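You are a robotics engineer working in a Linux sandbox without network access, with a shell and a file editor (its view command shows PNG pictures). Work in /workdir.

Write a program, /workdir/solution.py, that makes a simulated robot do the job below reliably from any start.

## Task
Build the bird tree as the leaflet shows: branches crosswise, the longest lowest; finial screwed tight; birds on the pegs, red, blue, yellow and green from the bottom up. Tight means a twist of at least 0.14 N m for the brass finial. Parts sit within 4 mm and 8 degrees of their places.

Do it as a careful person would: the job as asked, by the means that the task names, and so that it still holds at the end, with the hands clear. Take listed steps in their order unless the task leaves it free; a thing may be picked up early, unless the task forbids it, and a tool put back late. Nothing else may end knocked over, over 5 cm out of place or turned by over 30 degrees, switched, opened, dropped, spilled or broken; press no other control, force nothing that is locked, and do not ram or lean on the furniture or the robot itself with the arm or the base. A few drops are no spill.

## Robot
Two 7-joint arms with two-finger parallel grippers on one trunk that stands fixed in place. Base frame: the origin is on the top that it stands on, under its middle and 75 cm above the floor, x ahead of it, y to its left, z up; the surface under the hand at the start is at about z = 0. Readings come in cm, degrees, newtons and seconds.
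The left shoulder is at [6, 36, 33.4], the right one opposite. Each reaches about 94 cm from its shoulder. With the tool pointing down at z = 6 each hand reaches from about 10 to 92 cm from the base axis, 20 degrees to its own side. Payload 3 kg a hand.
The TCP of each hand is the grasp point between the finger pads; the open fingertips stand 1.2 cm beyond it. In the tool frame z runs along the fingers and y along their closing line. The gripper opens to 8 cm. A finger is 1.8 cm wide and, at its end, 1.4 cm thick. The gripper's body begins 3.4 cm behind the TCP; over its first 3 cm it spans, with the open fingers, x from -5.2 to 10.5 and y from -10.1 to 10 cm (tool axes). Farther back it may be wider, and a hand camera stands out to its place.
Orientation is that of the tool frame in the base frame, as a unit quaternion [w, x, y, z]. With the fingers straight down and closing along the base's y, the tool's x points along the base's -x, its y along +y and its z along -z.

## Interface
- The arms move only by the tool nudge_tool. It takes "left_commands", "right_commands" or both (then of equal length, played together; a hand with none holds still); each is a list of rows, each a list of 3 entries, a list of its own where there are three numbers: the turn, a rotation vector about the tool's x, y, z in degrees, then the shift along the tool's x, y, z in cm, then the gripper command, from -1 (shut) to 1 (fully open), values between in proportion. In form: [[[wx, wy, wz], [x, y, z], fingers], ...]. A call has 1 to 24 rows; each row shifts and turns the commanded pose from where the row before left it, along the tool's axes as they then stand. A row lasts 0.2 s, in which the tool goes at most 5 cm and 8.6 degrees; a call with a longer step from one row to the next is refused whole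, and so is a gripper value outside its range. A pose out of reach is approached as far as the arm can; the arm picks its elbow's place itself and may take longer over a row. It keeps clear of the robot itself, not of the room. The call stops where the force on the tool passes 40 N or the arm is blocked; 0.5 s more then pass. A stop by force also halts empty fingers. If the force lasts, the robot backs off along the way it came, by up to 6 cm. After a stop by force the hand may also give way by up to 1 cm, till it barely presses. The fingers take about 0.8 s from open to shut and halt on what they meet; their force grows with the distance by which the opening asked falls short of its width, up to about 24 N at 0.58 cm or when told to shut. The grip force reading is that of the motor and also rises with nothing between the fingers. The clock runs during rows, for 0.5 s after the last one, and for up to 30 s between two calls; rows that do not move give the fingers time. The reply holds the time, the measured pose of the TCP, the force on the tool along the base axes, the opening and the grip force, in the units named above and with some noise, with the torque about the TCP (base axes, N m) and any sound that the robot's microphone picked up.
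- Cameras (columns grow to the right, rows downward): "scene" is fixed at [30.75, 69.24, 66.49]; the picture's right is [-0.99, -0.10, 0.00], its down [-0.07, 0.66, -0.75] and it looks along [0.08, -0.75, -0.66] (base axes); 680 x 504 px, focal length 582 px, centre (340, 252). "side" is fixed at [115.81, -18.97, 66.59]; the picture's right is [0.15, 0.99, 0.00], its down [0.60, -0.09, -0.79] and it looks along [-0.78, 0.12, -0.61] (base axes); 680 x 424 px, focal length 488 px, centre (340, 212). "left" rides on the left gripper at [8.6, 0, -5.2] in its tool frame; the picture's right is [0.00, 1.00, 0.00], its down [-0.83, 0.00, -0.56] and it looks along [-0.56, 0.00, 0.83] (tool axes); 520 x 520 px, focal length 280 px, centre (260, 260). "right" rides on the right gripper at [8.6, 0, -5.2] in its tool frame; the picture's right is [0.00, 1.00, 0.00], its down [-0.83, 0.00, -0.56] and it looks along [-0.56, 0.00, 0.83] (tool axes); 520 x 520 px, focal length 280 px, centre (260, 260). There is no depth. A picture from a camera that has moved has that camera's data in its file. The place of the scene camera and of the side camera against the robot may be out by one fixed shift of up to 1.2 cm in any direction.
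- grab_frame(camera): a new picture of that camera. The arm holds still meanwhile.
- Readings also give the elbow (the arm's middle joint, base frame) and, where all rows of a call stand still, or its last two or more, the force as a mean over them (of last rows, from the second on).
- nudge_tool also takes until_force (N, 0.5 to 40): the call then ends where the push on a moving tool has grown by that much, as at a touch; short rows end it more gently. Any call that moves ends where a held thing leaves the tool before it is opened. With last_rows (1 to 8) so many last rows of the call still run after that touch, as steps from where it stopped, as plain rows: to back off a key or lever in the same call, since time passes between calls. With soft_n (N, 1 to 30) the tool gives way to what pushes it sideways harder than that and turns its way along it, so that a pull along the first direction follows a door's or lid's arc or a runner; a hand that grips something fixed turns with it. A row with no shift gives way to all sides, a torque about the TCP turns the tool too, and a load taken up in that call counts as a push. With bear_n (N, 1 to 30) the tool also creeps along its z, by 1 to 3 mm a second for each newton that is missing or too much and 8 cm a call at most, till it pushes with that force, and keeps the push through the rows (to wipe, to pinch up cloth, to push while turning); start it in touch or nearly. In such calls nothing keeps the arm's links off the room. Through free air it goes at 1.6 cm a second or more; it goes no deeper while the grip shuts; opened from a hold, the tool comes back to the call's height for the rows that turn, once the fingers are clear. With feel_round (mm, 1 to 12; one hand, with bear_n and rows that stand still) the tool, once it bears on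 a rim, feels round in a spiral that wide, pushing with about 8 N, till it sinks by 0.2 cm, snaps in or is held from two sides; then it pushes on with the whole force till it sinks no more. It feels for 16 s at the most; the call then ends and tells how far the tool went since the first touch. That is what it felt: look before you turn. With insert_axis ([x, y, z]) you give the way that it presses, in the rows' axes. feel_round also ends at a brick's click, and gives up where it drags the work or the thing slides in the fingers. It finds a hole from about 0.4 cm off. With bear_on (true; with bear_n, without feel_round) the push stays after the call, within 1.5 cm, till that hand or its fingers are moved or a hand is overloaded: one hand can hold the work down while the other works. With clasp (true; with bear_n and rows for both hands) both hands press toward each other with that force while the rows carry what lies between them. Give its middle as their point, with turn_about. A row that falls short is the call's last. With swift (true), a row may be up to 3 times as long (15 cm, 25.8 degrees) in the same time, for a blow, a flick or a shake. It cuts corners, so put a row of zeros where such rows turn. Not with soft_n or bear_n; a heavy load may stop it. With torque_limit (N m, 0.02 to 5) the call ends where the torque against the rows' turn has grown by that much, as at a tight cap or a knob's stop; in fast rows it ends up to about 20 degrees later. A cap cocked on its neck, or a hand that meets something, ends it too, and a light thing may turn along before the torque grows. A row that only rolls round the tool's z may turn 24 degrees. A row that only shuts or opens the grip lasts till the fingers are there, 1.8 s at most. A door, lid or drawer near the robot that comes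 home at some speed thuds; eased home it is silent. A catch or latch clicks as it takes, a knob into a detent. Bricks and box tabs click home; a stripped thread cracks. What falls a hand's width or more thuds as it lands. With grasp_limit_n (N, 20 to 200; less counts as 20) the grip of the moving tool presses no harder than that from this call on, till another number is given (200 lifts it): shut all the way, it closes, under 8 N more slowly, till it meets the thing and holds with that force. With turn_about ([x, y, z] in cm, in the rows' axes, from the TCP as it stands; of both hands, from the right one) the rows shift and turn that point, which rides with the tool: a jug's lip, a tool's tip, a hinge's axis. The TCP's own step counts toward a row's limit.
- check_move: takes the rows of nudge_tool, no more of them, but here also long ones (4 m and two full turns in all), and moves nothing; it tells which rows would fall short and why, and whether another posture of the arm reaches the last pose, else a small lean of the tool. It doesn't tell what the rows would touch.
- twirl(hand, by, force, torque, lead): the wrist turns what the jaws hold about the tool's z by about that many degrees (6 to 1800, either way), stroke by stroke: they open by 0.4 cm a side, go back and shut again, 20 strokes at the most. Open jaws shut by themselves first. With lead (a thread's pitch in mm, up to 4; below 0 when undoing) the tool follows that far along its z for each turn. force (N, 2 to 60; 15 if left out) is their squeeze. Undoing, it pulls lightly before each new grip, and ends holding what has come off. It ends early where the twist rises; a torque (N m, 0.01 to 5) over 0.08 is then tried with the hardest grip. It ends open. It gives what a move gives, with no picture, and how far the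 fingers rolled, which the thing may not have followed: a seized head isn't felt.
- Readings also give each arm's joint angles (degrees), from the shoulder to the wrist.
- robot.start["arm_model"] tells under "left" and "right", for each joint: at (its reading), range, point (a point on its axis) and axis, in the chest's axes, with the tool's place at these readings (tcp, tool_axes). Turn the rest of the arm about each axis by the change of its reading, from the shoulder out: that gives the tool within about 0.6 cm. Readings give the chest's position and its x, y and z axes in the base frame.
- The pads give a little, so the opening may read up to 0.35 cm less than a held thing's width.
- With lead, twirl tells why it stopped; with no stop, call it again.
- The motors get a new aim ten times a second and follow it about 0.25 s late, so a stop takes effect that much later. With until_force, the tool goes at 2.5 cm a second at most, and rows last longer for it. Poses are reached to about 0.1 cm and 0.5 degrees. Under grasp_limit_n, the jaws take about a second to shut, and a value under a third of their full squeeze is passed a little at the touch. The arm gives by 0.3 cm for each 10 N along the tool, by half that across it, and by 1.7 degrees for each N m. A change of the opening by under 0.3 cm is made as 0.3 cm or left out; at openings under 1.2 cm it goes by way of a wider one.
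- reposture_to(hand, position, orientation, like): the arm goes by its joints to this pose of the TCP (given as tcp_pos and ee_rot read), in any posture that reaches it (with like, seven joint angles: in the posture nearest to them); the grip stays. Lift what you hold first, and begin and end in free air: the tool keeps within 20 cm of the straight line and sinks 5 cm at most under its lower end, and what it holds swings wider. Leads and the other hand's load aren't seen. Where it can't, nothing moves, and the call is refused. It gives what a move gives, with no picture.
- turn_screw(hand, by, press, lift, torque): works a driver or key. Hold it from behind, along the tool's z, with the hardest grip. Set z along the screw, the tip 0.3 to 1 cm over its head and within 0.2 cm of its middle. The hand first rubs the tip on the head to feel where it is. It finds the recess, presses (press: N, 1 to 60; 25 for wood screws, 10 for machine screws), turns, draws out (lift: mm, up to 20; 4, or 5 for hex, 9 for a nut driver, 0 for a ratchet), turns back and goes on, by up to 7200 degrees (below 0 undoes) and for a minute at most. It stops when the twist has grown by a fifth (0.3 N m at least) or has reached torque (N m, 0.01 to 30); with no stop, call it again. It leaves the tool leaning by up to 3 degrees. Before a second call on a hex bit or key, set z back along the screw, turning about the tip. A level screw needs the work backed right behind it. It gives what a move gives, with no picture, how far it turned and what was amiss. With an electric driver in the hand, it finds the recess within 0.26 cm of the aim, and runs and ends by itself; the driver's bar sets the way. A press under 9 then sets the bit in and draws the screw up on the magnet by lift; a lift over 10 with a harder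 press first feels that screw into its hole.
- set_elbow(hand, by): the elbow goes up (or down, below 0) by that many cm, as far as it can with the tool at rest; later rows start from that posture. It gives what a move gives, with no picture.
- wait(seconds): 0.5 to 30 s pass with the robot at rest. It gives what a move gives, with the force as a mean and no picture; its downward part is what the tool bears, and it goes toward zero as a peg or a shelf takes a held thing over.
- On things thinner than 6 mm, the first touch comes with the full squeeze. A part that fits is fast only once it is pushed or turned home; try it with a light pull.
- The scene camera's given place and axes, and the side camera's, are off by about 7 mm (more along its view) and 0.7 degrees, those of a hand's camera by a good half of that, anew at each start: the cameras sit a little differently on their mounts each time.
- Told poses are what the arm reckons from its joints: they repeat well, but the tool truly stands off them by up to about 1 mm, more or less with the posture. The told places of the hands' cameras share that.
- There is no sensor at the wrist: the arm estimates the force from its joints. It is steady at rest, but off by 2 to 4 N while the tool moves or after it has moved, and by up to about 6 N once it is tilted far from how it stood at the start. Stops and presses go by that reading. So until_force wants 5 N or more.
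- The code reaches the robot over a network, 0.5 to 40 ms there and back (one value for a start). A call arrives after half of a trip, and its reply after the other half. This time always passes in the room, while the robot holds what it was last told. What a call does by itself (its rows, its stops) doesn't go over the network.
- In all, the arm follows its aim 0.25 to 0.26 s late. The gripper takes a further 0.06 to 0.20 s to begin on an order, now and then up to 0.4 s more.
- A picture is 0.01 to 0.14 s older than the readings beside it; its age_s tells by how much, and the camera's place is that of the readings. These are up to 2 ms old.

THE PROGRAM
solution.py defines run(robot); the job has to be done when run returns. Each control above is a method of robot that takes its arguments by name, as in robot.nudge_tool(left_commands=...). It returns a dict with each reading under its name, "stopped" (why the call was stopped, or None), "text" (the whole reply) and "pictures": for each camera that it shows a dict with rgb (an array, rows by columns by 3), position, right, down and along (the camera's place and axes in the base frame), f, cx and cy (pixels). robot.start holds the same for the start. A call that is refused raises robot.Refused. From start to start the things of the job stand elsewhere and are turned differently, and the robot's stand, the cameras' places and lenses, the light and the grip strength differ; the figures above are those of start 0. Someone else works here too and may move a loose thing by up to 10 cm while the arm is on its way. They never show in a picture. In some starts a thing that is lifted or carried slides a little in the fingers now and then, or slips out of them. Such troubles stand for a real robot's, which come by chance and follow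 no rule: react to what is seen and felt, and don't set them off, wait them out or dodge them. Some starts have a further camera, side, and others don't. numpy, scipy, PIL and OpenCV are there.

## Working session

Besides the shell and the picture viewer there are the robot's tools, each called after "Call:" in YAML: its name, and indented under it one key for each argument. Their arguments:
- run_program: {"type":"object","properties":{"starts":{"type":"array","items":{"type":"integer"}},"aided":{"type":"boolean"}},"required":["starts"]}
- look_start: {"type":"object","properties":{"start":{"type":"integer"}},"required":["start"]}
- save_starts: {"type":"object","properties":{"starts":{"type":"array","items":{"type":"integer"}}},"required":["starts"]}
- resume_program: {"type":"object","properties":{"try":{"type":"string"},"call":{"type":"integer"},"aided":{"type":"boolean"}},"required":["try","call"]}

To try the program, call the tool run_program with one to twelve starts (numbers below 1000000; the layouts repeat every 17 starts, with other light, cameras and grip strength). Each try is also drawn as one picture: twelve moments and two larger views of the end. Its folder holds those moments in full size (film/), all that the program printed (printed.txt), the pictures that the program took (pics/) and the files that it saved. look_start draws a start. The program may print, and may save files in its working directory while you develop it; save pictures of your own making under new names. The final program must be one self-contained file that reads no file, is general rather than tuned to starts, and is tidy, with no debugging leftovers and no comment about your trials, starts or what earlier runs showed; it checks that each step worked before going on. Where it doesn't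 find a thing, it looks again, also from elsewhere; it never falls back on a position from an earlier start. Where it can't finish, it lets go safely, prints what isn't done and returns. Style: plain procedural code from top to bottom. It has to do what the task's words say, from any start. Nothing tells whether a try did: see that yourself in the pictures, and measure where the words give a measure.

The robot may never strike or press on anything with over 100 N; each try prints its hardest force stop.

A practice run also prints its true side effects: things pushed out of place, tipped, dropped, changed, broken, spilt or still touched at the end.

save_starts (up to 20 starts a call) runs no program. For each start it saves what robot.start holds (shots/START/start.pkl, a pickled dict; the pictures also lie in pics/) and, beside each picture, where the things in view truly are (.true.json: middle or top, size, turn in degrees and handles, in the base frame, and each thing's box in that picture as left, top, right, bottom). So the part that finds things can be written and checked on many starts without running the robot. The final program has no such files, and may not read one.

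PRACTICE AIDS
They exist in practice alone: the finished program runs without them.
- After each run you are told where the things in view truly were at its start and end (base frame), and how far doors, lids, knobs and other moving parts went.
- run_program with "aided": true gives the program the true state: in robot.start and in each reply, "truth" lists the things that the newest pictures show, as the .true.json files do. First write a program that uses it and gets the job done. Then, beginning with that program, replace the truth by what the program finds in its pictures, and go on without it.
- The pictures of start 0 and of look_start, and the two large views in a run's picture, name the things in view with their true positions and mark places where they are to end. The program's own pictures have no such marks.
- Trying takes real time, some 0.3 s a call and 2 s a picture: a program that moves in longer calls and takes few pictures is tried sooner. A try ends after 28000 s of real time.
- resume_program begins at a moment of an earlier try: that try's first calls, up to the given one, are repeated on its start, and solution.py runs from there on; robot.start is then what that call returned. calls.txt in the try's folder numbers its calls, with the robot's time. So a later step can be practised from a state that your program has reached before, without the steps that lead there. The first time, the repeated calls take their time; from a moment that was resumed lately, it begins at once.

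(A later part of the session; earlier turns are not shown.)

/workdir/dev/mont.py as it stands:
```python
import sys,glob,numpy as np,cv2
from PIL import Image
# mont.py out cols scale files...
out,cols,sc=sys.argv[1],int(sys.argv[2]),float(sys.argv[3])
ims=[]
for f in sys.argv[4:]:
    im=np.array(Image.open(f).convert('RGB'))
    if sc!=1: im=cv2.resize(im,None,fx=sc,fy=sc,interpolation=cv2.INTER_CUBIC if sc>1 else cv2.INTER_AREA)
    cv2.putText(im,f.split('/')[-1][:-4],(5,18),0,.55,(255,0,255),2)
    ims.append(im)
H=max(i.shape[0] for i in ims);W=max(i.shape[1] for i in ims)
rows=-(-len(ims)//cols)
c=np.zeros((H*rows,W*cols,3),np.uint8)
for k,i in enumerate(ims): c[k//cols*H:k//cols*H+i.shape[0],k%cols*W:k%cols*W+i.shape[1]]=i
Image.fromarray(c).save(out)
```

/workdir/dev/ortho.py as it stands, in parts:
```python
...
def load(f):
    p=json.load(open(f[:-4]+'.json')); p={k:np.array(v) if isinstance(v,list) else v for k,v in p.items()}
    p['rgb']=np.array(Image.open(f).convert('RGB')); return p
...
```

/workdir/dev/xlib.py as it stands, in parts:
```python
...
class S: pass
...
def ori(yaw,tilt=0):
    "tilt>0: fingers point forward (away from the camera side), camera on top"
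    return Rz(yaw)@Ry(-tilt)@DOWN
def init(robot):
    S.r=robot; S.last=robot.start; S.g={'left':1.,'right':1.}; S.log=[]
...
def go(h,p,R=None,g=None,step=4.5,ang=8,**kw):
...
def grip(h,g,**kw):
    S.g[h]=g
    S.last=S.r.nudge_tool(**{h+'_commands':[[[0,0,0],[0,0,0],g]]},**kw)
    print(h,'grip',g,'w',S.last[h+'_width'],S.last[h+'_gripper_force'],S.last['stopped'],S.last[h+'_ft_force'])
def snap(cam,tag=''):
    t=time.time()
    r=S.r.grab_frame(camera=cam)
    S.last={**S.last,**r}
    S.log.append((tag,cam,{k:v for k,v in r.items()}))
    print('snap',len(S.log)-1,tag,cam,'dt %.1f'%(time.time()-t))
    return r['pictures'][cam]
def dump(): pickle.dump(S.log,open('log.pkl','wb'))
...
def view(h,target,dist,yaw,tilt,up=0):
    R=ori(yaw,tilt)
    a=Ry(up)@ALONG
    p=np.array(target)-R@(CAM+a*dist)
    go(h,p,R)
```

View /workdir/dev/o.png

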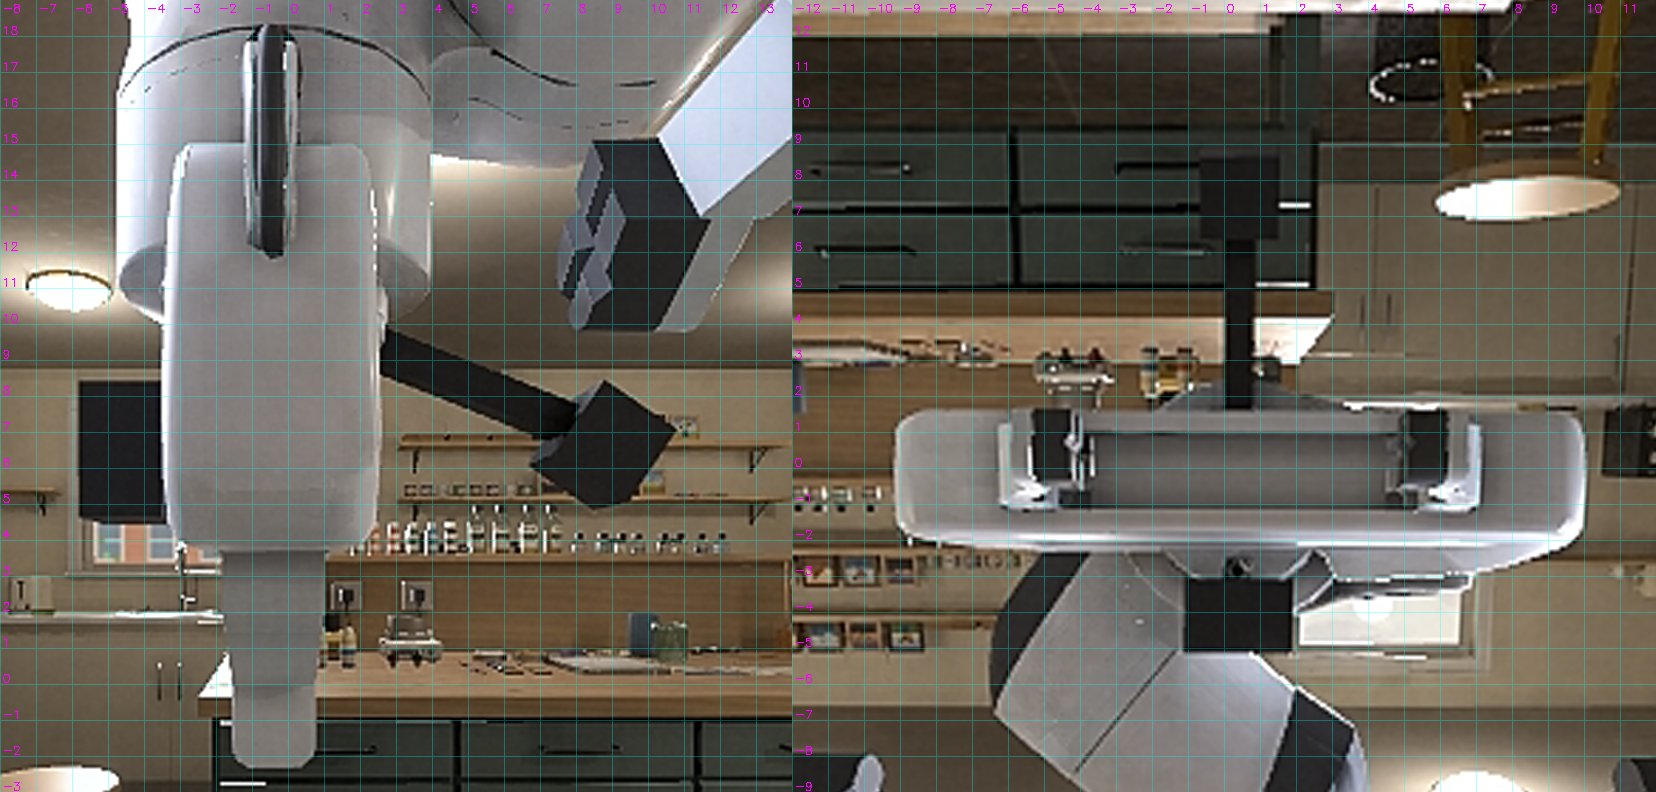

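```bash
cd /workdir; cat > dev/e3.py <<'E'
def look(h,target,dist,az,el,up=0):
    view(h,target,dist,az,90-el-34.15,up)
def run(robot):
    init(robot)
    B=[53,-17,4.2]
    h='left'
    go('right',[45,-55,30],ori(0,0))
    go(h,[55,-5,25],ori(-60,0))
    for az,el,d in [(-60,56,18),(-60,80,22),(0,70,20),(45,60,20),(-120,60,20),(-170,60,20),(-90,100,20),(-90,45,22)]:
        look(h,B,d,az,el); snap(h,'base')
    go(h,[55,-17,22],ori(-90,0))
    for g in [0.5,0,-0.5,-1,1]:
        grip(h,g); snap(h,'fingers')
    for nm,T in [('bird',[49.2,9.9,3.1]),('spacer',[52.7,19.2,2.8]),('finial',[63.7,-11.5,2.6])]:
        go(h,[T[0],T[1],20],ori(-90,0))
        for az,el,d in [(-170,60,14),(-120,50,14),(-70,56,14),(-20,45,14),(30,56,14),(80,50,14),(0,80,17)]:
            look(h,T,d,az,el); snap(h,nm)
        go(h,[T[0],T[1],20],ori(0,0))
    go(h,[50,20,30],ori(0,0))
    h='right'
    go(h,[55,-30,25],ori(60,0))
    for az,el,d in [(60,56,18),(60,80,22),(0,70,20),(-45,60,20),(120,60,20),(170,60,20),(90,100,20),(90,45,22)]:
        look(h,B,d,az,el); snap(h,'base')
    go(h,[55,-30,25],ori(90,0))
    for T,az,el,d in [([52,-44,2],180,60,22),([48,-44,2],180,80,22),([56,-44,2],90,70,22),([56,-44,2],0,70,22),([42,-35,2.5],170,56,14),([42,-35,2.5],140,56,14),([63.6,-34.7,2],140,56,14),([63.6,-34.7,2],60,56,14),([58,-50,2],60,56,16)]:
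        look(h,T,d,az,el); snap(h,'parts')
    go(h,[55,-40,25],ori(0,0))
    r=robot.check_move(right_commands=[[[0,0,0],[-60,0,0],1],[[0,0,170],[0,0,0],1]])
    print(r['text'], {k:v for k,v in r.items() if k!='text'})
    r=robot.check_move(right_commands=[[[0,0,0],[-5,0,0],1]])
    print(r['text'])
    q=Rot.from_matrix(ori(-90,-70)).as_quat()
    r=robot.reposture_to(hand='right',position=[55,-30,28],orientation=[q[3],q[0],q[1],q[2]])
    print(r['text']); S.last=r
    go(h,[55,-30,12])
    go(h,[55,-30,28])
    snap('scene');snap('side')
    dump()
E
cat dev/xlib.py dev/e3.py > solution.py
```

```text
(no output)
```

Call:
run_program:
  starts: [1]

```text
start 1: the program ran to its end; ended at 143 s after 122 calls; force stops 0; side effects: none; picture: runs/005_start1/film.png
truly, at the start (base frame, cm): square tree stem middle [41.7, -44.0, 2.5], turned -103.0 degrees; wooden spacer middle [68.6, 2.6, 1.4], turned -96.0 degrees; perching bird middle [43.0, -0.5, 3.1], turned -18.0 degrees; perching bird middle [49.2, 9.9, 3.1], turned 157.0 degrees; perching bird middle [58.6, 17.4, 3.1], turned 49.0 degrees; wooden spacer middle [58.4, 1.5, 2.8], turned -32.0 degrees; long branch middle [52.3, -41.5, 2.2], turned 90.0 degrees; perching bird middle [65.8, -1.8, 3.1], turned -89.0 degrees; longest branch middle [47.0, -47.0, 2.2], turned 90.0 degrees; wooden spacer middle [69.7, 18.1, 1.4], turned 90.0 degrees; perching bird middle [57.8, 7.7, 3.1], turned -150.0 degrees; perching bird middle [47.6, 24.8, 3.1], turned 45.0 degrees; perching bird middle [35.7, 20.1, 1.9], turned -60.0 degrees; wooden spacer middle [52.7, 19.2, 2.8], turned 35.0 degrees; shortest branch middle [63.6, -34.7, 2.2], turned 90.0 degrees; perching bird middle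 [69.3, -7.6, 1.9], turned -180.0 degrees
truly, at the end (base frame, cm): square tree stem middle [41.7, -44.0, 2.5], turned -103.0 degrees; wooden spacer middle [68.6, 2.6, 1.4], turned -96.0 degrees; perching bird middle [43.0, -0.5, 3.1], turned -18.0 degrees; perching bird middle [49.2, 9.9, 3.1], turned 157.0 degrees; perching bird middle [58.6, 17.4, 3.1], turned 49.0 degrees; wooden spacer middle [58.4, 1.5, 2.8], turned -32.0 degrees; long branch middle [52.3, -41.5, 2.2], turned 90.0 degrees; perching bird middle [65.8, -1.8, 3.1], turned -89.0 degrees; longest branch middle [47.0, -47.0, 2.2], turned 90.0 degrees; wooden spacer middle [69.7, 18.1, 1.4], turned 90.0 degrees; perching bird middle [57.8, 7.7, 3.1], turned -150.0 degrees; perching bird middle [47.6, 24.8, 3.1], turned 45.0 degrees; perching bird middle [35.7, 20.1, 1.9], turned -60.0 degrees; wooden spacer middle [52.7, 19.2, 2.8], turned 35.0 degrees; shortest branch middle [63.6, -34.7, 2.2], turned 90.0 degrees; perching bird middle [69.3, -7.6, 1.9], turned -180.0 degrees
pics [] dt 2.2
snap 45 parts right dt 0.4
right go [ 41.25 -34.87   8.88] err [-0.08 -0.08 -0.  ] 0.51 F [1.7, -1.4, 1.6] w 7.99 q [-94.5, 38.7, 80.5, 157.8, -72.2, 40.5, -120.0] pics [] dt 3.8
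snap 46 parts right dt 0.5
right go [ 41.42 -34.51   8.88] err [ 0.07 -0.04  0.04] 0.38 F [0.9, -2.1, 0.2] w 7.99 q [-92.2, 33.9, 79.5, 157.9, -68.4, 35.8, -90.7] pics [] dt 1.1
snap 47 parts right dt 0.4
right go [ 63.02 -34.21   8.38] err [-0.11  0.11 -0.09] 0.26 F [1.2, -1.8, 0.0] w 7.99 q [-57.8, 52.0, 61.6, 117.9, -62.1, 51.9, -99.6] pics [] dt 1.4
snap 48 parts right dt 0.4
right go [ 63.98 -34.04   8.38] err [ 0.08 -0.15  0.09] 0.18 F [-1.5, -0.7, 1.0] w 7.99 q [-49.4, 44.1, 52.1, 116.9, -50.8, 45.1, -25.7] pics [] dt 1.9
snap 49 parts right dt 0.4
right go [ 57.82 -50.31  10.04] err [ 0.03 -0.07  0.02] 0.43 F [-0.1, -0.9, 0.6] w 7.99 q [-72.5, 37.1, 55.7, 126.3, -48.5, 41.9, -43.3] pics [] dt 1.1
snap 50 parts right dt 0.5
right go [ 55 -40  25] err [0.05 0.15 0.  ] 0.36 F [-1.8, -1.0, 2.1] w 7.99 q [-109.5, 11.8, 105.8, 135.1, -15.0, 49.3, 7.0] pics [] dt 1.8
right hand would fall short: row 1, 2 (row 1: joint 1 at its end (1 is at the shoulder); short by 29.9 cm and 0.0 degrees; no clear posture reaches the last pose from here) {'stopped': None, 'right hand would fall short': 'row 1, 2 (row 1: joint 1 at its end (1 is at the shoulder); short by 29.9 cm and 0.0 degrees; no clear posture reaches the last pose from here)', 'pictures': {}}
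every row is in reach
time: 140.1
left_tcp_pos: [50.0, 19.84, 30.14]
left_ee_rot: [0.001, -0.001, 1.0, 0.003]
left_ft_force: [1.7, -0.7, -1.3]
left_wrist_torque: [0.16, 0.24, 0.02]
left_width: 7.99
left_gripper_force: 0.0
left_joint angles: [132.0, 27.1, -116.0, 134.9, 27.6, 60.8, -0.8]
left_elbow: [4.0, 22.69, 63.21]
right_tcp_pos: [55.04, -29.98, 28.03]
right_ee_rot: [-0.407, 0.579, 0.578, 0.407]
right_ft_force: [-0.4, -1.0, 1.5]
right_wrist_torque: [-0.27, -0.34, -0.05]
right_width: 7.99
right_gripper_force: 0.0
right_joint angles: [-38.8, 8.3, 25.0, 129.5, 63.9, 82.4, 42.7]
right_elbow: [17.49, -40.79, 63.61]
chest position: [0.0, -0.01, 33.4]
chest axes: [[1.0, 0.0, 0.0], [0.0, 1.0, 0.0], [0.0, 0.0, 1.0]]
right go [ 55 -30  12] err [-0.06 -0.12 -0.09] 0.25 F [1.1, -0.2, -0.6] w 7.99 q [-34.9, 30.2, 22.1, 126.6, 61.8, 69.7, 28.9] pics [] dt 1.1
right go [ 55 -30  28] err [0.02 0.14 0.13] 0.28 F [-0.9, 0.3, 1.9] w 7.99 q [-37.0, 8.0, 23.3, 129.6, 64.2, 82.5, 42.7] pics [] dt 1.1
snap 51  scene dt 0.7
snap 52  side dt 0.5
```

```bash
cd /workdir; grep " go " runs/005_start1/printed.txt | head -32| cut -c1-170 | sed 's/F \[.*\] w 7.99//' ; P=runs/005_start1/pics; F=($(ls $P/*.png | grep -v 000_)); python3 dev/mont.py dev/o.png 7 0.5 ${F[@]:0:42}
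```

```text
right go [ 45 -55  30] err [ 0.01 -0.04 -0.02] 0.28  q [-19.4, -17.4, -6.5, 142.4, -2.2, 54.9, -24.1] pics [] dt 1.0
left go [55 -5 25] err [0.02 0.   0.02] 0.19  q [28.0, 20.6, 13.2, 103.6, -5.6, 56.5, -16.4] pics [] dt 1.6
left go [ 52.26 -15.72  13.9 ] err [-0.01 -0.03 -0.02] 0.22  q [37.4, 39.0, 12.9, 91.9, -10.7, 50.5, -5.5] pics [] dt 1.0
left go [ 53.95 -18.64  17.6 ] err [-0.21  0.36 -0.31] 2.43  q [48.1, 68.8, 5.5, 29.6, -8.5, 103.2, -9.4] pics [] dt 1.2
left go [ 53.23 -17.    15.85] err [ 0.02  0.02 -0.  ] 0.28  q [47.3, 45.9, -2.3, 73.8, 12.5, 70.8, 40.6] pics [] dt 1.7
left go [ 51.73 -18.27  15.71] err [-0.06  0.09 -0.01] 0.37  q [58.4, 39.5, -11.6, 87.9, 14.5, 53.4, 85.7] pics [] dt 1.3
left go [ 53.9  -15.44  15.71] err [ 0.08 -0.13 -0.01] 0.57  q [37.7, 40.0, 12.9, 86.9, -15.2, 56.3, -63.8] pics [] dt 3.4
left go [ 54.77 -16.69  15.71] err [ 0.01  0.06 -0.02] 0.27  q [31.6, 41.7, 20.4, 86.6, -21.0, 53.2, -110.6] pics [] dt 1.4
left go [ 53.   -23.02  14.18] err [0.56 2.42 0.6 ] 31.51  q [55.7, 70.6, 2.5, 32.4, -25.5, 97.1, -61.6] pics [] dt 1.8
left go [ 53.   -10.87  16.27] err [-0.01  0.02  0.07] 0.19  q [26.5, 29.6, 18.5, 107.5, -1.8, 36.9, -46.4] pics [] dt 1.5
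left go [ 55 -17  22] err [ 0.07 -0.01 -0.03] 0.61  q [36.6, 38.5, 14.3, 80.0, -10.2, 63.2, -37.7] pics [] dt 0.7
left go [49.2  9.9 20. ] err [-0.11  0.02 -0.09] 0.27  q [18.2, 3.9, 12.9, 135.7, -0.9, 40.5, -58.2] pics [] dt 1.5
left go [48.02  9.69  9.42] err [ 0.   -0.04 -0.07] 0.13  q [13.3, 17.2, 16.9, 139.5, -20.6, 21.9, -121.6] pics [] dt 2.0
left go [49.16  9.83  9.53] err [ 0.05  0.02 -0.01] 0.39  q [14.2, 18.2, 15.4, 136.2, 2.2, 26.3, -92.8] pics [] dt 1.4
left go [49.46  9.19  9.48] err [0.   0.01 0.02] 0.33  q [29.1, 18.2, 2.4, 135.3, -1.6, 26.5, -37.5] pics [] dt 1.5
left go [48.75 10.06  9.51] err [-0.    0.02  0.04] 0.32  q [42.5, 16.3, -10.1, 143.8, 2.2, 9.8, 10.8] pics [] dt 1.3
left go [49.86 10.28  9.48] err [-0.01 -0.05 -0.05] 0.23  q [51.4, 19.3, -19.4, 135.2, 14.7, 27.2, 49.7] pics [] dt 1.4
left go [49.21  9.98  9.53] err [-0.05  0.03  0.05] 0.4  q [67.2, 21.5, -33.2, 134.9, 12.7, 29.9, 104.7] pics [] dt 1.4
left go [51.97  9.9  11.58] err [ 0.02  0.01 -0.09] 0.37  q [39.5, 27.2, -13.8, 113.4, 18.3, 63.8, 14.2] pics [] dt 2.1
left go [49.2  9.9 20. ] err [0.01 0.03 0.06] 0.34  q [47.8, 3.8, -16.6, 135.6, 1.8, 40.5, 29.9] pics [] dt 1.0
left go [52.7 19.2 20. ] err [ 0.05 -0.02  0.06] 0.44  q [36.8, 2.7, -17.0, 136.8, 1.3, 40.7, -71.6] pics [] dt 2.4
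left go [51.52 18.99  9.12] err [-0.02 -0.06 -0.09] 0.26  q [30.6, 15.8, -9.2, 142.3, 0.3, 18.5, -148.3] pics [] dt 1.9
left go [52.66 19.13  9.23] err [-0.01  0.02  0.01] 0.23  q [32.1, 17.7, -11.9, 136.5, 19.8, 28.7, -116.8] pics [] dt 1.4
left go [52.96 18.49  9.18] err [ 0.03 -0.05  0.09] 0.06  q [45.3, 19.2, -22.9, 136.5, 16.2, 26.7, -61.0] pics [] dt 1.5
left go [52.25 19.36  9.21] err [-0.02  0.06 -0.05] 0.2  q [51.2, 18.3, -25.5, 143.6, 36.5, 11.1, -27.6] pics [] dt 1.5
left go [53.36 19.58  9.18] err [-0.01 -0.01  0.02] 0.27  q [66.2, 25.1, -43.4, 135.3, 35.3, 30.5, 24.3] pics [] dt 1.5
left go [52.71 19.28  9.23] err [0.04 0.03 0.02] 0.25  q [81.3, 32.9, -56.0, 134.7, 39.7, 34.4, 74.8] pics [] dt 1.4
left go [55.47 19.2  11.28] err [-0.06  0.03 -0.02] 0.27  q [51.6, 32.6, -37.4, 113.0, 27.2, 67.9, -2.2] pics [] dt 2.0
left go [52.7 19.2 20. ] err [ 0.    0.01 -0.01] 0.28  q [68.1, 3.9, -48.2, 137.0, 4.2, 40.4, 16.9] pics [] dt 1.1
left go [ 63.7 -11.5  20. ] err [-0.02 -0.03  0.21] 0.61  q [53.1, 45.6, -20.1, 72.2, 16.3, 64.7, -58.6] pics [] dt 2.1
left go [ 62.52 -11.71   8.92] err [ 0.07 -0.01 -0.06] 0.58  q [45.9, 50.2, -6.6, 79.8, 1.9, 47.6, -129.2] pics [] dt 1.9
left go [ 63.66 -11.57   9.03] err [-0.04 -0.05  0.02] 0.38  q [45.6, 52.9, -10.1, 74.5, 17.7, 53.4, -91.0] pics [] dt 1.4
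```

View /workdir/dev/o.png

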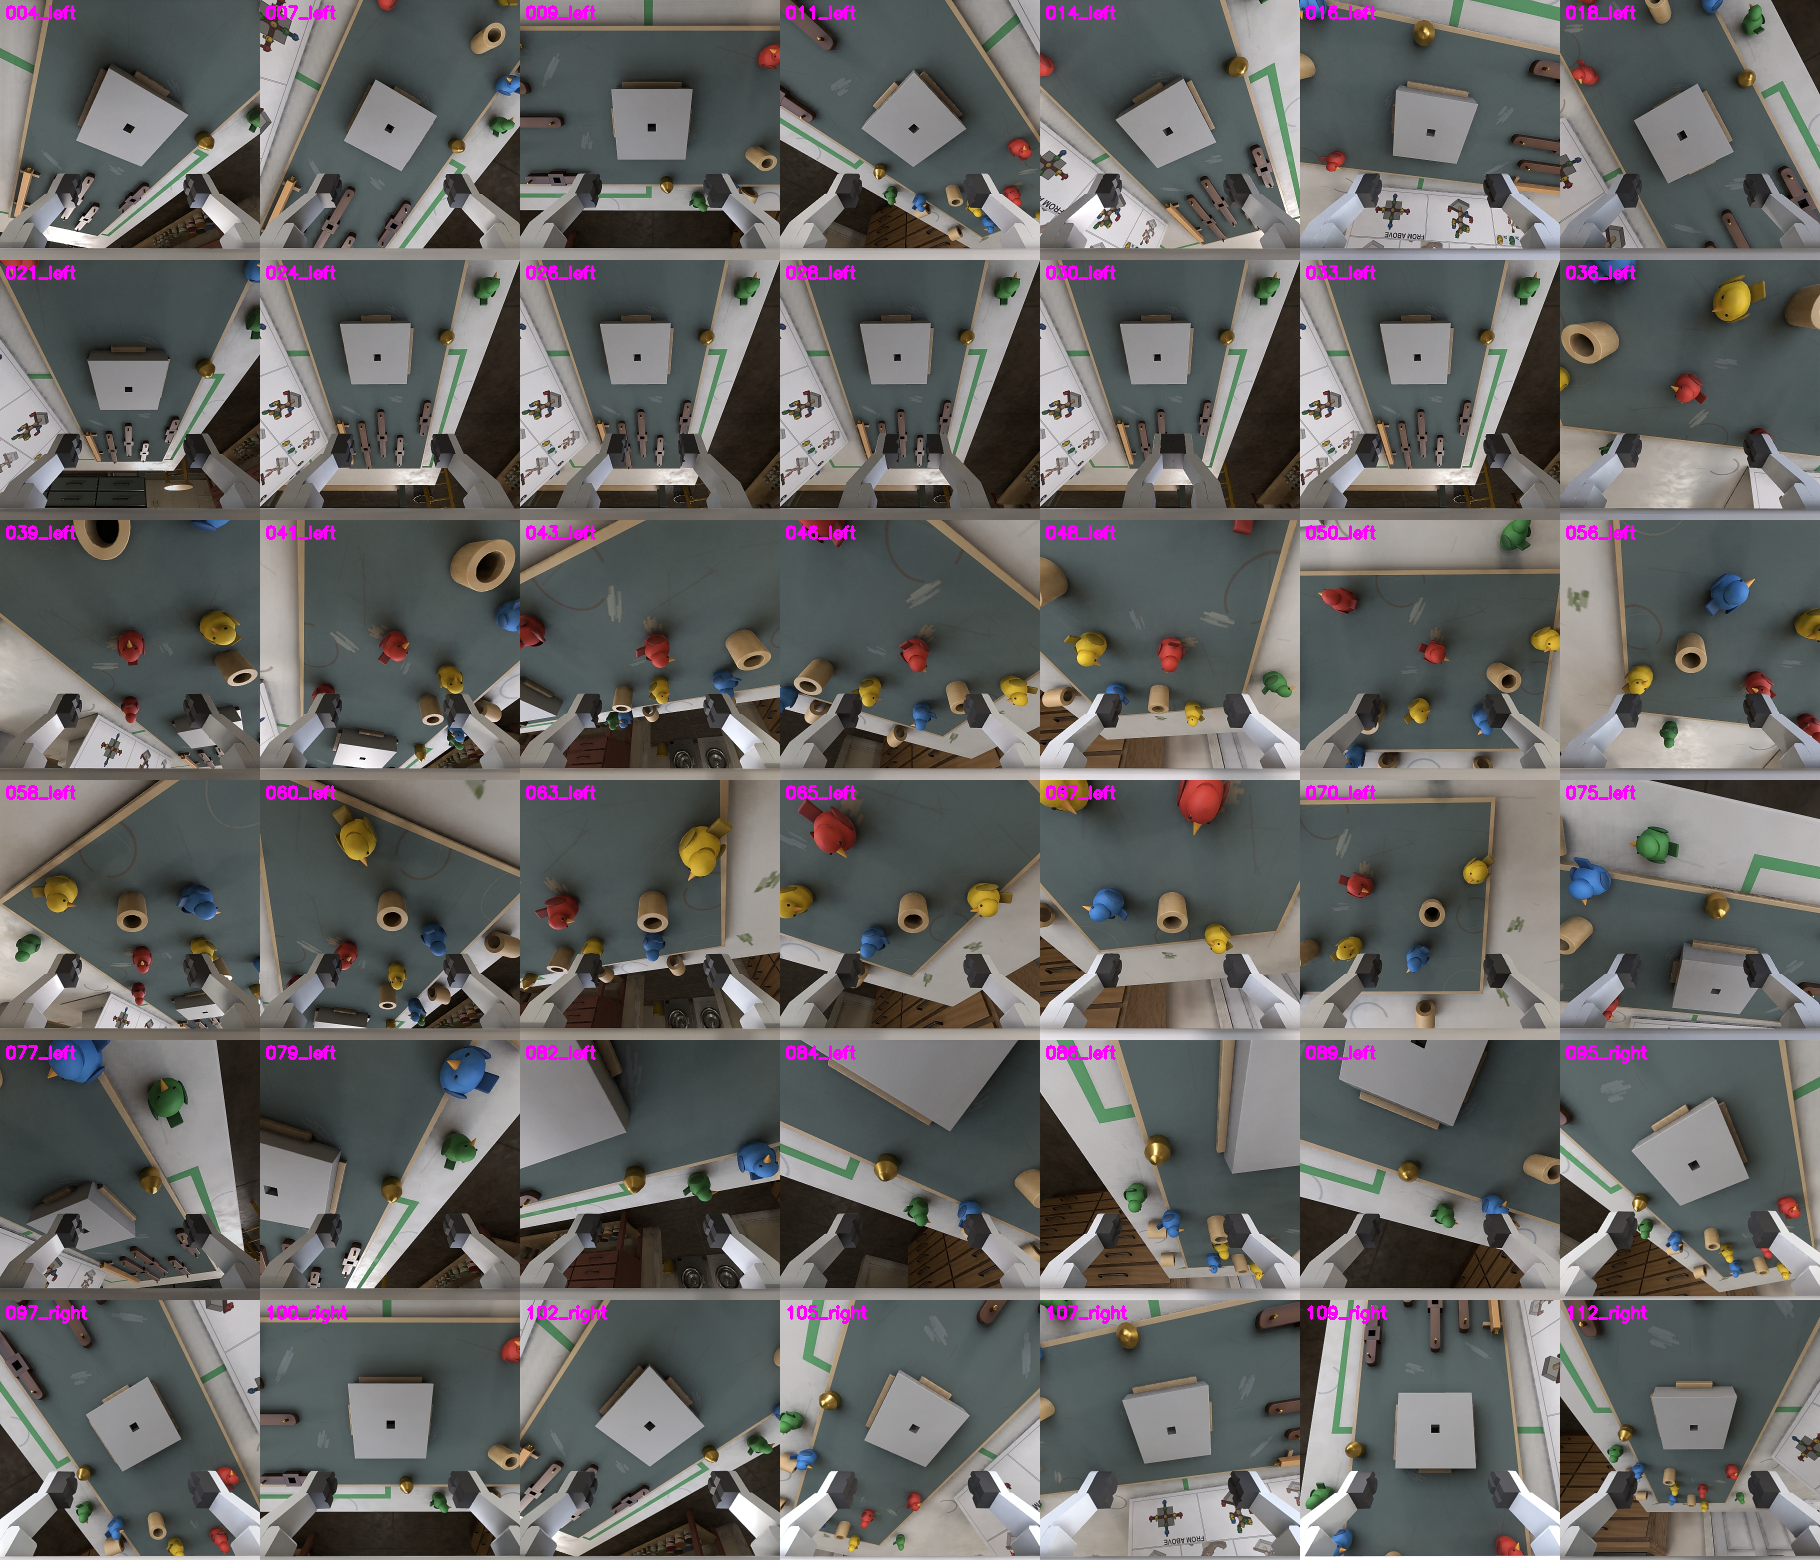

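```bash
cd /workdir/dev; cat > cal0.py <<'E'
import pickle,numpy as np,cv2,sys
from scipy.optimize import least_squares
from scipy.spatial.transform import Rotation as Rot
from scipy.ndimage import map_coordinates, gaussian_filter
L=pickle.load(open('../runs/005_start1/log.pkl','rb'))
def view(e):
    tag,cam,r=e; p=r['pictures'][cam]
    R=np.stack([p['right'],p['down'],p['along']],1); u,_,vt=np.linalg.svd(R); R=u@vt
    return dict(R=R,t=np.array(p['position']),rgb=p['rgb'],f=p['f'],cx=p['cx'],cy=p['cy'],tag=tag,cam=cam,r=r)
V=[view(e) for e in L]
def project(v,X,c=np.zeros(10)):
    R=v['R']@Rot.from_rotvec(np.radians(c[3:6])).as_matrix(); t=v['t']+v['R']@c[:3]
    d=(X-t)@R; x=d[...,:2]/d[...,2:]
    x=x*(1+c[7]*(x**2).sum(-1,keepdims=True))
    return x*(v['f']+c[6])+np.array([v['cx']-.5+c[8],v['cy']-.5+c[9]])
def sq(b,half,s):
    a=np.radians(b[3]);R=np.array([[np.cos(a),-np.sin(a),0],[np.sin(a),np.cos(a),0],[0,0,1]])
    C=np.array([[1,1,0],[-1,1,0],[-1,-1,0],[1,-1,0],[1,1,0]])*half
    P=np.concatenate([C[i]+(C[i+1]-C[i])*s[:,None] for i in range(4)])
    T=np.concatenate([np.tile(C[i+1]-C[i],(len(s),1)) for i in range(4)])
    return P@R.T+b[:3],T@R.T
def pts(b):
    P,T=sq(b,b[4],np.linspace(.08,.92,20));P2,T2=sq(b,b[5],np.linspace(.3,.7,5))
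    return np.vstack([P,P2]),np.vstack([T,-T2])
def measure(v,b,c,w):
    P,T=pts(b); x=project(v,P,c); t=project(v,P+T*1e-3,c)-x; t/=np.linalg.norm(t,axis=1)[:,None]
    n=np.stack([t[:,1],-t[:,0]],1)*-1
    cen=project(v,b[:3],c); sg=np.sign(((x-cen)*n).sum(1)); sg[80:]*=-1; n*=sg[:,None]
    g=gaussian_filter(v['rgb'].astype(float).mean(2),.6)
    s=np.arange(-w,w+.01,.25); q=x[:,None]+s[None,:,None]*n[:,None]
    pr=map_coordinates(g,[q[...,1],q[...,0]],order=3); d=-np.gradient(pr,axis=1)
    k=d[:,1:-1].argmax(1)+1; i=np.arange(len(k))
    off=.5*(d[i,k-1]-d[i,k+1])/(d[i,k-1]-2*d[i,k]+d[i,k+1]-1e-9)
    return x+n*(s[k]+.25*np.clip(off,-1,1))[:,None],n
if __name__=='__main__':
  for cam in ['left','right']:
   for free in [[0,1,2,3,4,5],[0,1,2,3,4,5,6,7]]:
    vs=[v for v in V if v['tag']=='base' and v['cam']==cam]
    b=np.array([53,-17,4.2,0,5,.65]);c=np.zeros(10)
    for w in [16,10,5,3,2]:
        M=[measure(v,b,c,w) for v in vs]
        def res(x):
            cc=np.zeros(10);cc[free]=x[6:]
            P,_=pts(x[:6])
            r=np.concatenate([((project(v,P,cc)-m)*n).sum(1) for v,(m,n) in zip(vs,M)])
            return r
        s=least_squares(res,np.r_[b,c[free]],loss='cauchy',f_scale=w/6)
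        b=s.x[:6];c=np.zeros(10);c[free]=s.x[6:]
    r=res(s.x).reshape(len(vs),-1)
    print(cam,b.round(3),c.round(3),'med',np.median(abs(r),1).round(2))
    if len(free)==6: np.save(f'cal_{cam}.npy',c)
E
python3 cal0.py
```

```text
left [ 52.631 -16.992   3.917  -0.253   5.517   0.609] [-0.091 -0.274 -0.66  -0.262 -0.372  0.364  0.     0.     0.     0.   ] med [0.08 0.24 0.17 0.18 0.08 0.16 0.08 0.33]
left [ 52.631 -16.992   3.915  -0.254   5.506   0.607] [-0.093 -0.281 -0.626 -0.281 -0.369  0.365  0.437 -0.012  0.     0.   ] med [0.08 0.24 0.16 0.17 0.08 0.16 0.08 0.33]
right [ 52.469 -17.057   3.914  -0.571   5.496   0.602] [-0.181  0.265  0.372  0.218 -0.083  0.611  0.     0.     0.     0.   ] med [0.15 0.15 0.15 0.19 0.18 0.15 0.36 0.42]
right [ 52.46  -17.055   3.928  -0.67    5.61    0.615] [-0.18   0.299  0.233  0.296 -0.099  0.708 -4.463  0.015  0.     0.   ] med [0.14 0.15 0.15 0.19 0.19 0.14 0.32 0.32]
```

```bash
cd /workdir/dev; cat > t.py <<'E'
from cal0 import *
from PIL import Image
c=np.load('cal_left.npy');cr=np.load('cal_right.npy')
def crop(v,X,r,c,size=300):
    x=project(v,np.array(X,float),c); d=np.linalg.norm(X-v['t']); rp=r*280/d
    s=size/2/rp
    M=np.array([[s,0,size/2-s*x[0]],[0,s,size/2-s*x[1]]])
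    im=cv2.warpAffine(v['rgb'],M,(size,size),flags=cv2.INTER_CUBIC)[::-1,::-1]
    return (255*(im/255.)**.7).astype(np.uint8)
rows=[]
rows.append(np.hstack([crop(v,np.array([49.2,9.9,3.1]),2.6,c) for v in V if v['tag']=='bird'][:6]))
rows.append(np.hstack([crop(v,np.array([63.5,-11.5,2.6]),2.6,c) for v in V if v['tag']=='finial'][:6]))
L4=[view(e) for e in pickle.load(open('../runs/004_start1/log.pkl','rb'))]
L3=[view(e) for e in pickle.load(open('../runs/003_start1/log.pkl','rb'))]
rows.append(np.hstack([crop(v,np.array([55,-10,30.3]),2.6,cr) for v in L4[8:12]]+[crop(L4[5],np.array([49.2,9.9,3.1]),2.6,c),crop(L3[6],np.array([43,-.5,3.1]),2.6,c)]))
P=[v for v in V if v['tag']=='parts']
rows.append(np.hstack([crop(P[4],np.array([41.7,-34.3,2.5]),1.6,cr),crop(P[5],np.array([41.7,-34.3,2.5]),1.6,cr),crop(P[6],np.array([63.6,-34.7,2.2]),2.2,cr),crop(P[7],np.array([63.6,-39.5,2.2]),1.6,cr),crop(L3[8],np.array([41.7,-53.7,2.5]),1.6,cr),crop(L3[4],np.array([63.5,-11.5,2.6]),2.6,c)]))
Image.fromarray(np.vstack(rows)).save('o.png')
E
python3 t.py
```

```text
(no output)
```

View /workdir/dev/o.png

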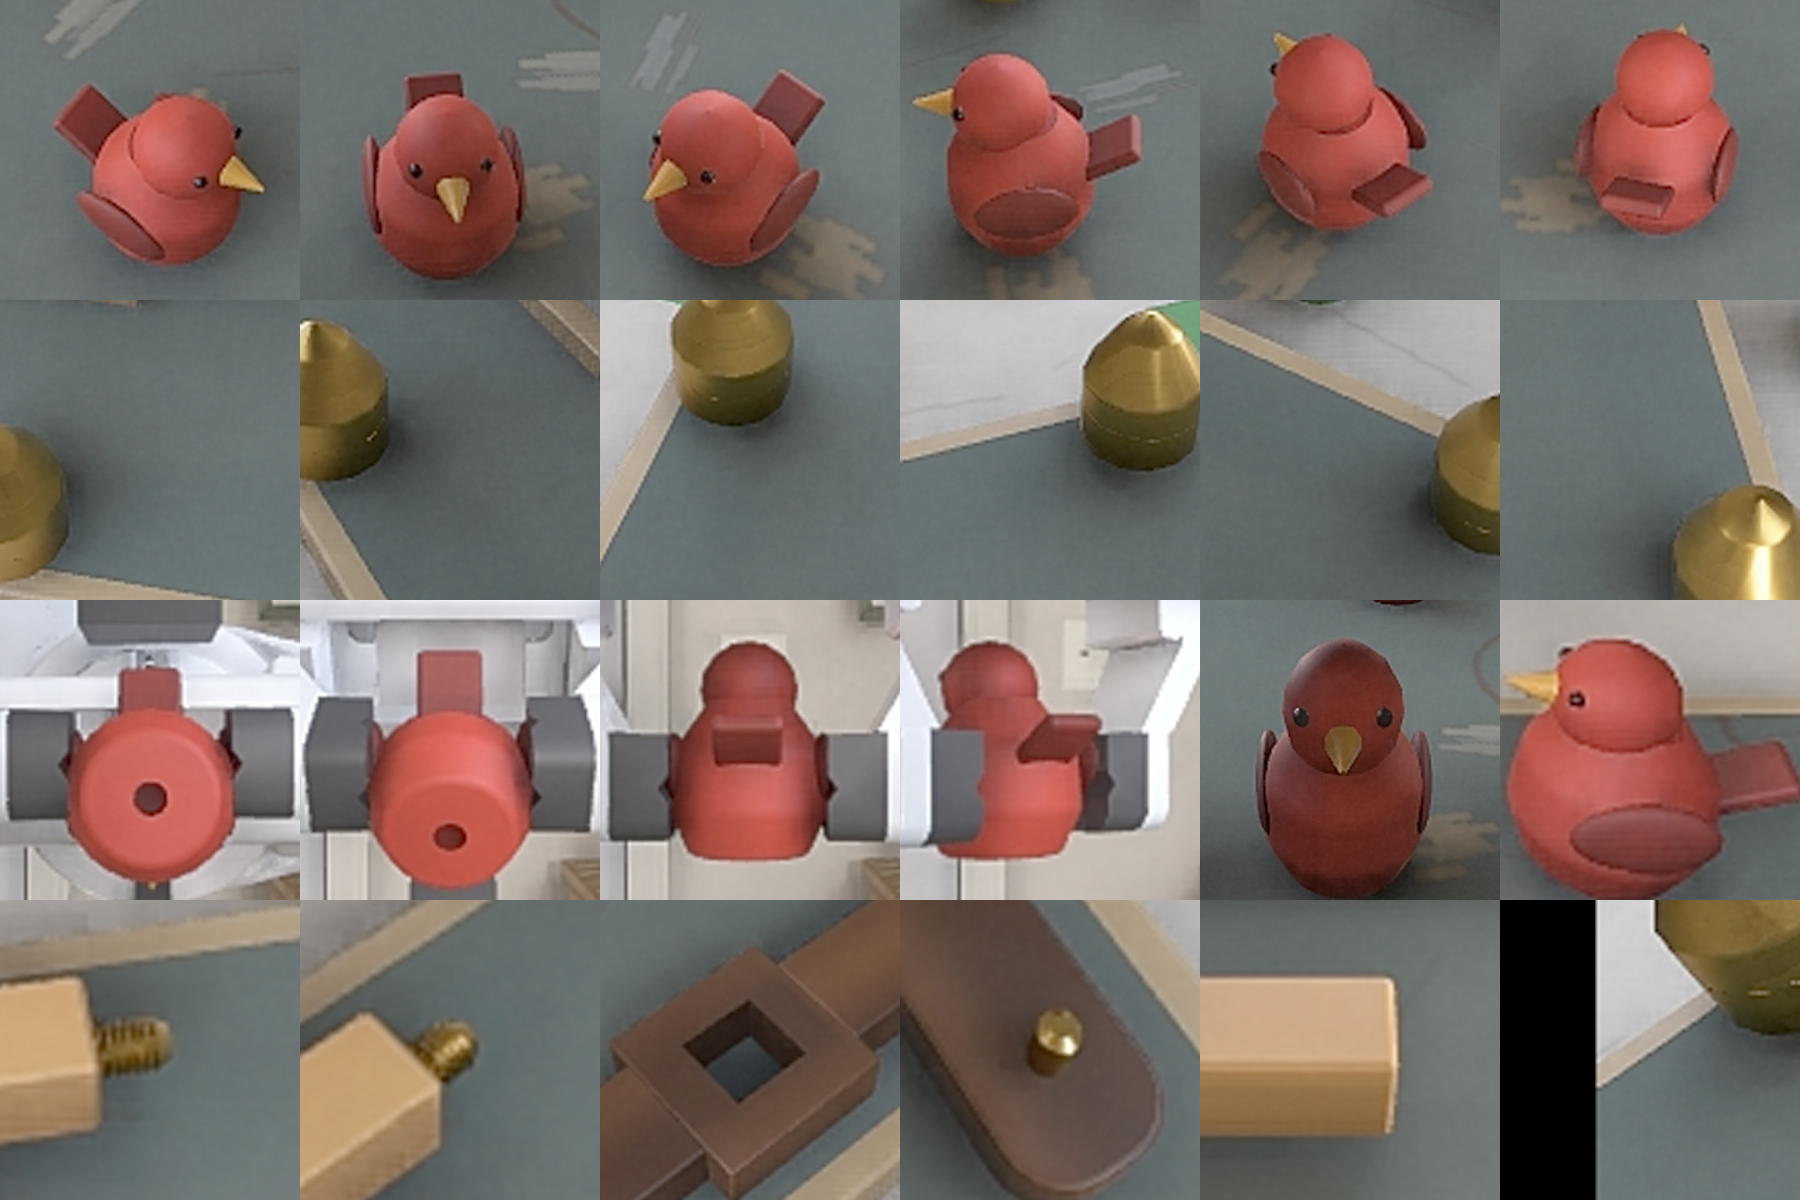

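```bash
cd /workdir/dev; cat > orth2.py <<'E'
from cal0 import *
from PIL import Image
def ortho(vw,c,o,u,v,ur,vr,s=40,grid=1):
    a=np.arange(ur[0],ur[1],1/s);b=np.arange(vr[1],vr[0],-1/s)
    X=np.array(o,float)+a[None,:,None]*np.array(u,float)+b[:,None,None]*np.array(v,float)
    q=project(vw,X,c).astype(np.float32)
    im=cv2.remap(vw['rgb'],q[...,0],q[...,1],cv2.INTER_CUBIC)
    im=(255*(im/255.)**.8).astype(np.uint8)
    ov=im.copy()
    for k in np.arange(np.ceil(ur[0]/grid)*grid,ur[1],grid):
        x=int(round((k-ur[0])*s)); cv2.line(ov,(x,0),(x,im.shape[0]),(0,255,255),1)
        for i in (im,ov): cv2.putText(i,'%g'%k,(x+2,12),0,.4,(255,0,255),1)
    for k in np.arange(np.ceil(vr[0]/grid)*grid,vr[1],grid):
        y=int(round((vr[1]-k)*s)); cv2.line(ov,(0,y),(im.shape[1],y),(0,255,255),1)
        for i in (im,ov): cv2.putText(i,'%g'%k,(2,y-2),0,.4,(255,0,255),1)
    return cv2.addWeighted(im,.75,ov,.25,0)
c=np.load('cal_left.npy');cr=np.load('cal_right.npy')
L3=[view(e) for e in pickle.load(open('../runs/003_start1/log.pkl','rb'))]
def ray(v,px,c=np.zeros(10)):
    R=v['R']@Rot.from_rotvec(np.radians(c[3:6])).as_matrix(); t=v['t']+v['R']@c[:3]
    d=R@np.array([(px[0]-v['cx']+.5)/v['f'],(px[1]-v['cy']+.5)/v['f'],1]); return t,d/np.linalg.norm(d)
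def hit(v,px,z,c=np.zeros(10)):
    t,d=ray(v,px,c); return (t+d*(z-t[2])/d[2]).round(2)
def tri(*a):
    A=np.zeros((3,3));b=np.zeros(3)
    for t,d in a: M=np.eye(3)-np.outer(d,d);A+=M;b+=M@t
    return np.linalg.solve(A,b).round(2)
def shot(i,cam):
    s=pickle.load(open(f'../shots/{i}/start.pkl','rb')); return view(('',cam,s))
E
cat > t.py <<'E'
from orth2 import *
print('board',hit(L3[2],(141,103),1.2,cr),hit(L3[2],(189,312),1.2,cr),hit(L3[0],(502,44),1.2,c),hit(L3[0],(415,274),1.2,c))
print('leaf',hit(L3[2],(313,49),0,cr),hit(L3[6],(195,230),0,c))
print('table',hit(L3[0],(490,308),0,c),hit(L3[2],(97,344),0,cr))
s14=shot(14,'scene');s5=shot(5,'scene');s2=shot(2,'side');s3=shot(3,'side');s12=shot(12,'scene')
print('top left',tri(ray(s14,(568,134)),ray(s5,(272,23))),'top right',tri(ray(s14,(411,48)),ray(s12,(30,215))))
print('pole base',tri(ray(s14,(594,210)),ray(s3,(501,176))),'pole',tri(ray(s14,(672,10)),ray(s3,(537,6))))
P=[v for v in V if v['tag']=='parts']
a=ortho(P[1],cr,[0,0,2.2],[0,1,0],[-1,0,0],(-60,-28),(-66,-38),34)
b=ortho(V[0],c,[52.63,-17,2.2],[0,1,0],[-1,0,0],(-9,13),(-14,14),34)
Image.fromarray(np.hstack([a,b])).save('o.png')
E
python3 t.py
```

```text
board [ 39.02 -60.72   1.2 ] [ 65.04 -60.4    1.2 ] [39.3  26.92  1.2 ] [65.84 27.18  1.2 ]
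leaf [ 35.26 -45.41   0.  ] [32.86 -3.65  0.  ]
table [73.89 42.54  0.  ] [ 73.07 -76.76   0.  ]
top left [22.39  3.84 28.87] top right [ 15.92 -44.13  25.82]
pole base [3.93 1.48 6.01] pole [ 1.74  1.9  47.29]
```

View /workdir/dev/o.png

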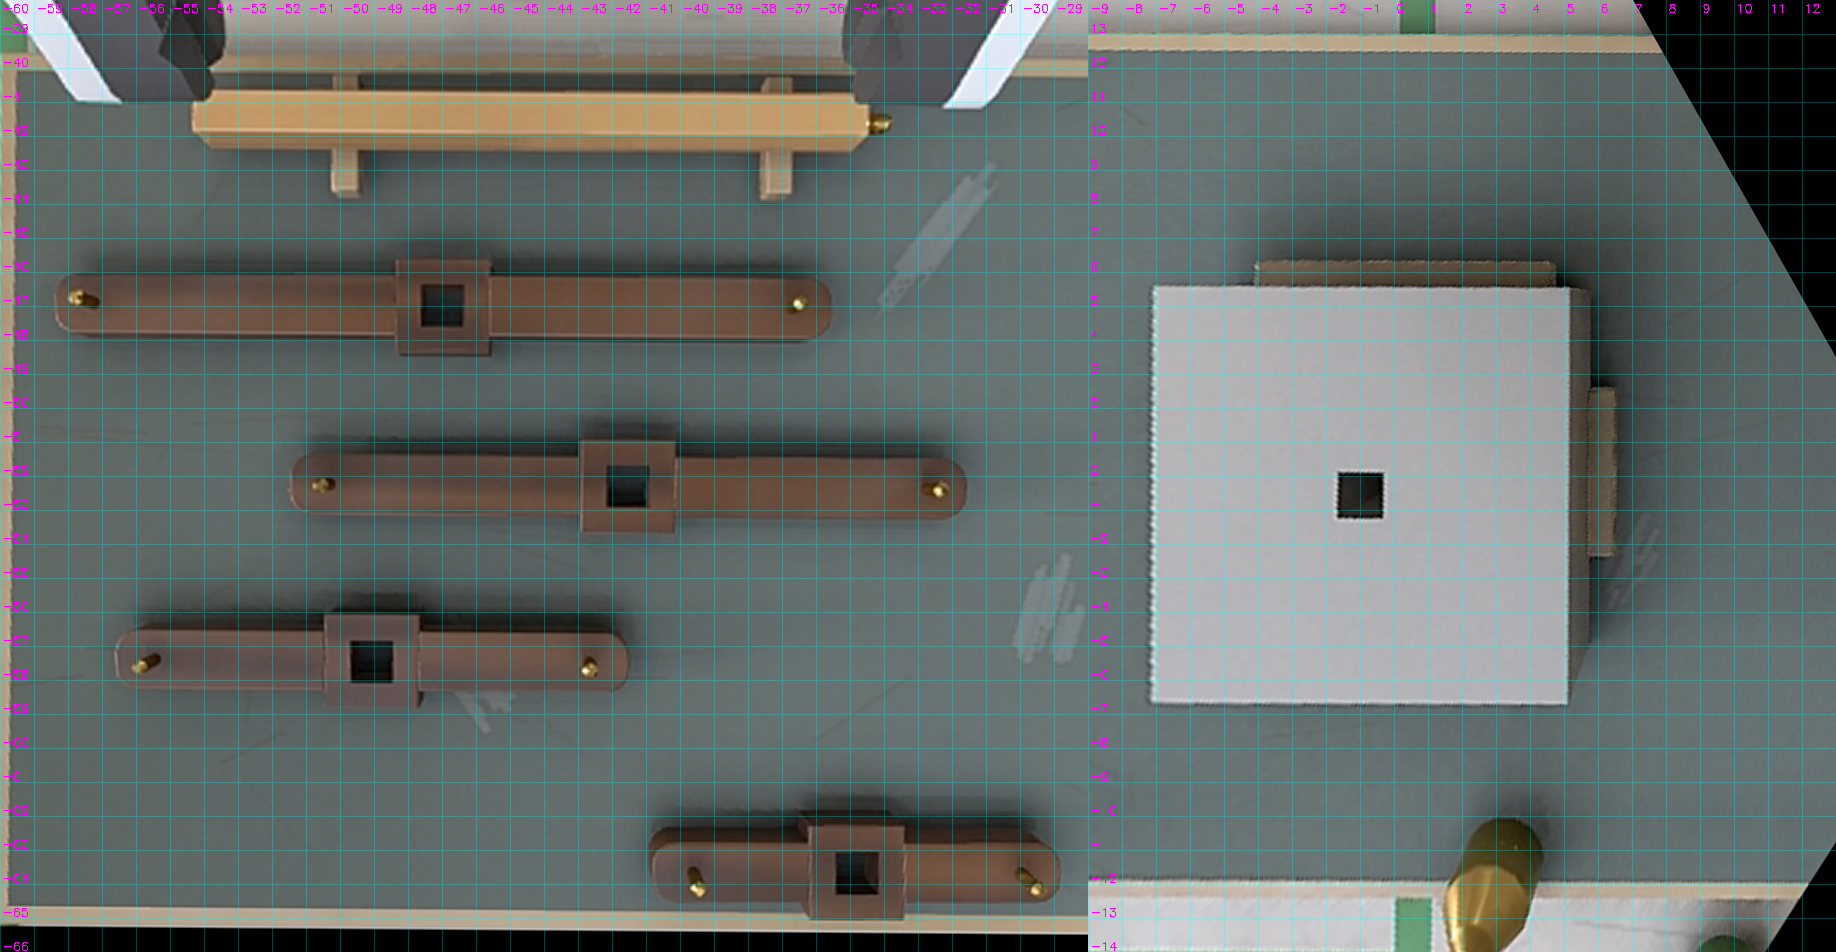

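```bash
cd /workdir/dev; cat > t.py <<'E'
from orth2 import *
ims=[]
for i in range(17):
    cam='scene' if i not in (16,) else 'side'
    v=shot(i,cam)
    if i in (0,13):
        a=np.radians(45);u=np.array([-np.sin(a),np.cos(a),0]);w=np.array([np.cos(a),np.sin(a),0]); o=np.array([59.3,-20.7,0])-(52.3*w+-41.5*u)
    else: u=np.array([0,1.,0]);w=np.array([1.,0,0]);o=np.zeros(3)
    im=ortho(v,np.zeros(10),o,u,-w,(-65,35),(-78,-18),4.6,10)
    cv2.putText(im,str(i),(20,40),0,1,(0,0,255),2); ims.append(im)
while len(ims)<20: ims.append(ims[0]*0)
Image.fromarray(np.vstack([np.hstack(ims[k:k+4]) for k in range(0,20,4)])).save('o.png')
E
python3 t.py
```

```text
(no output)
```

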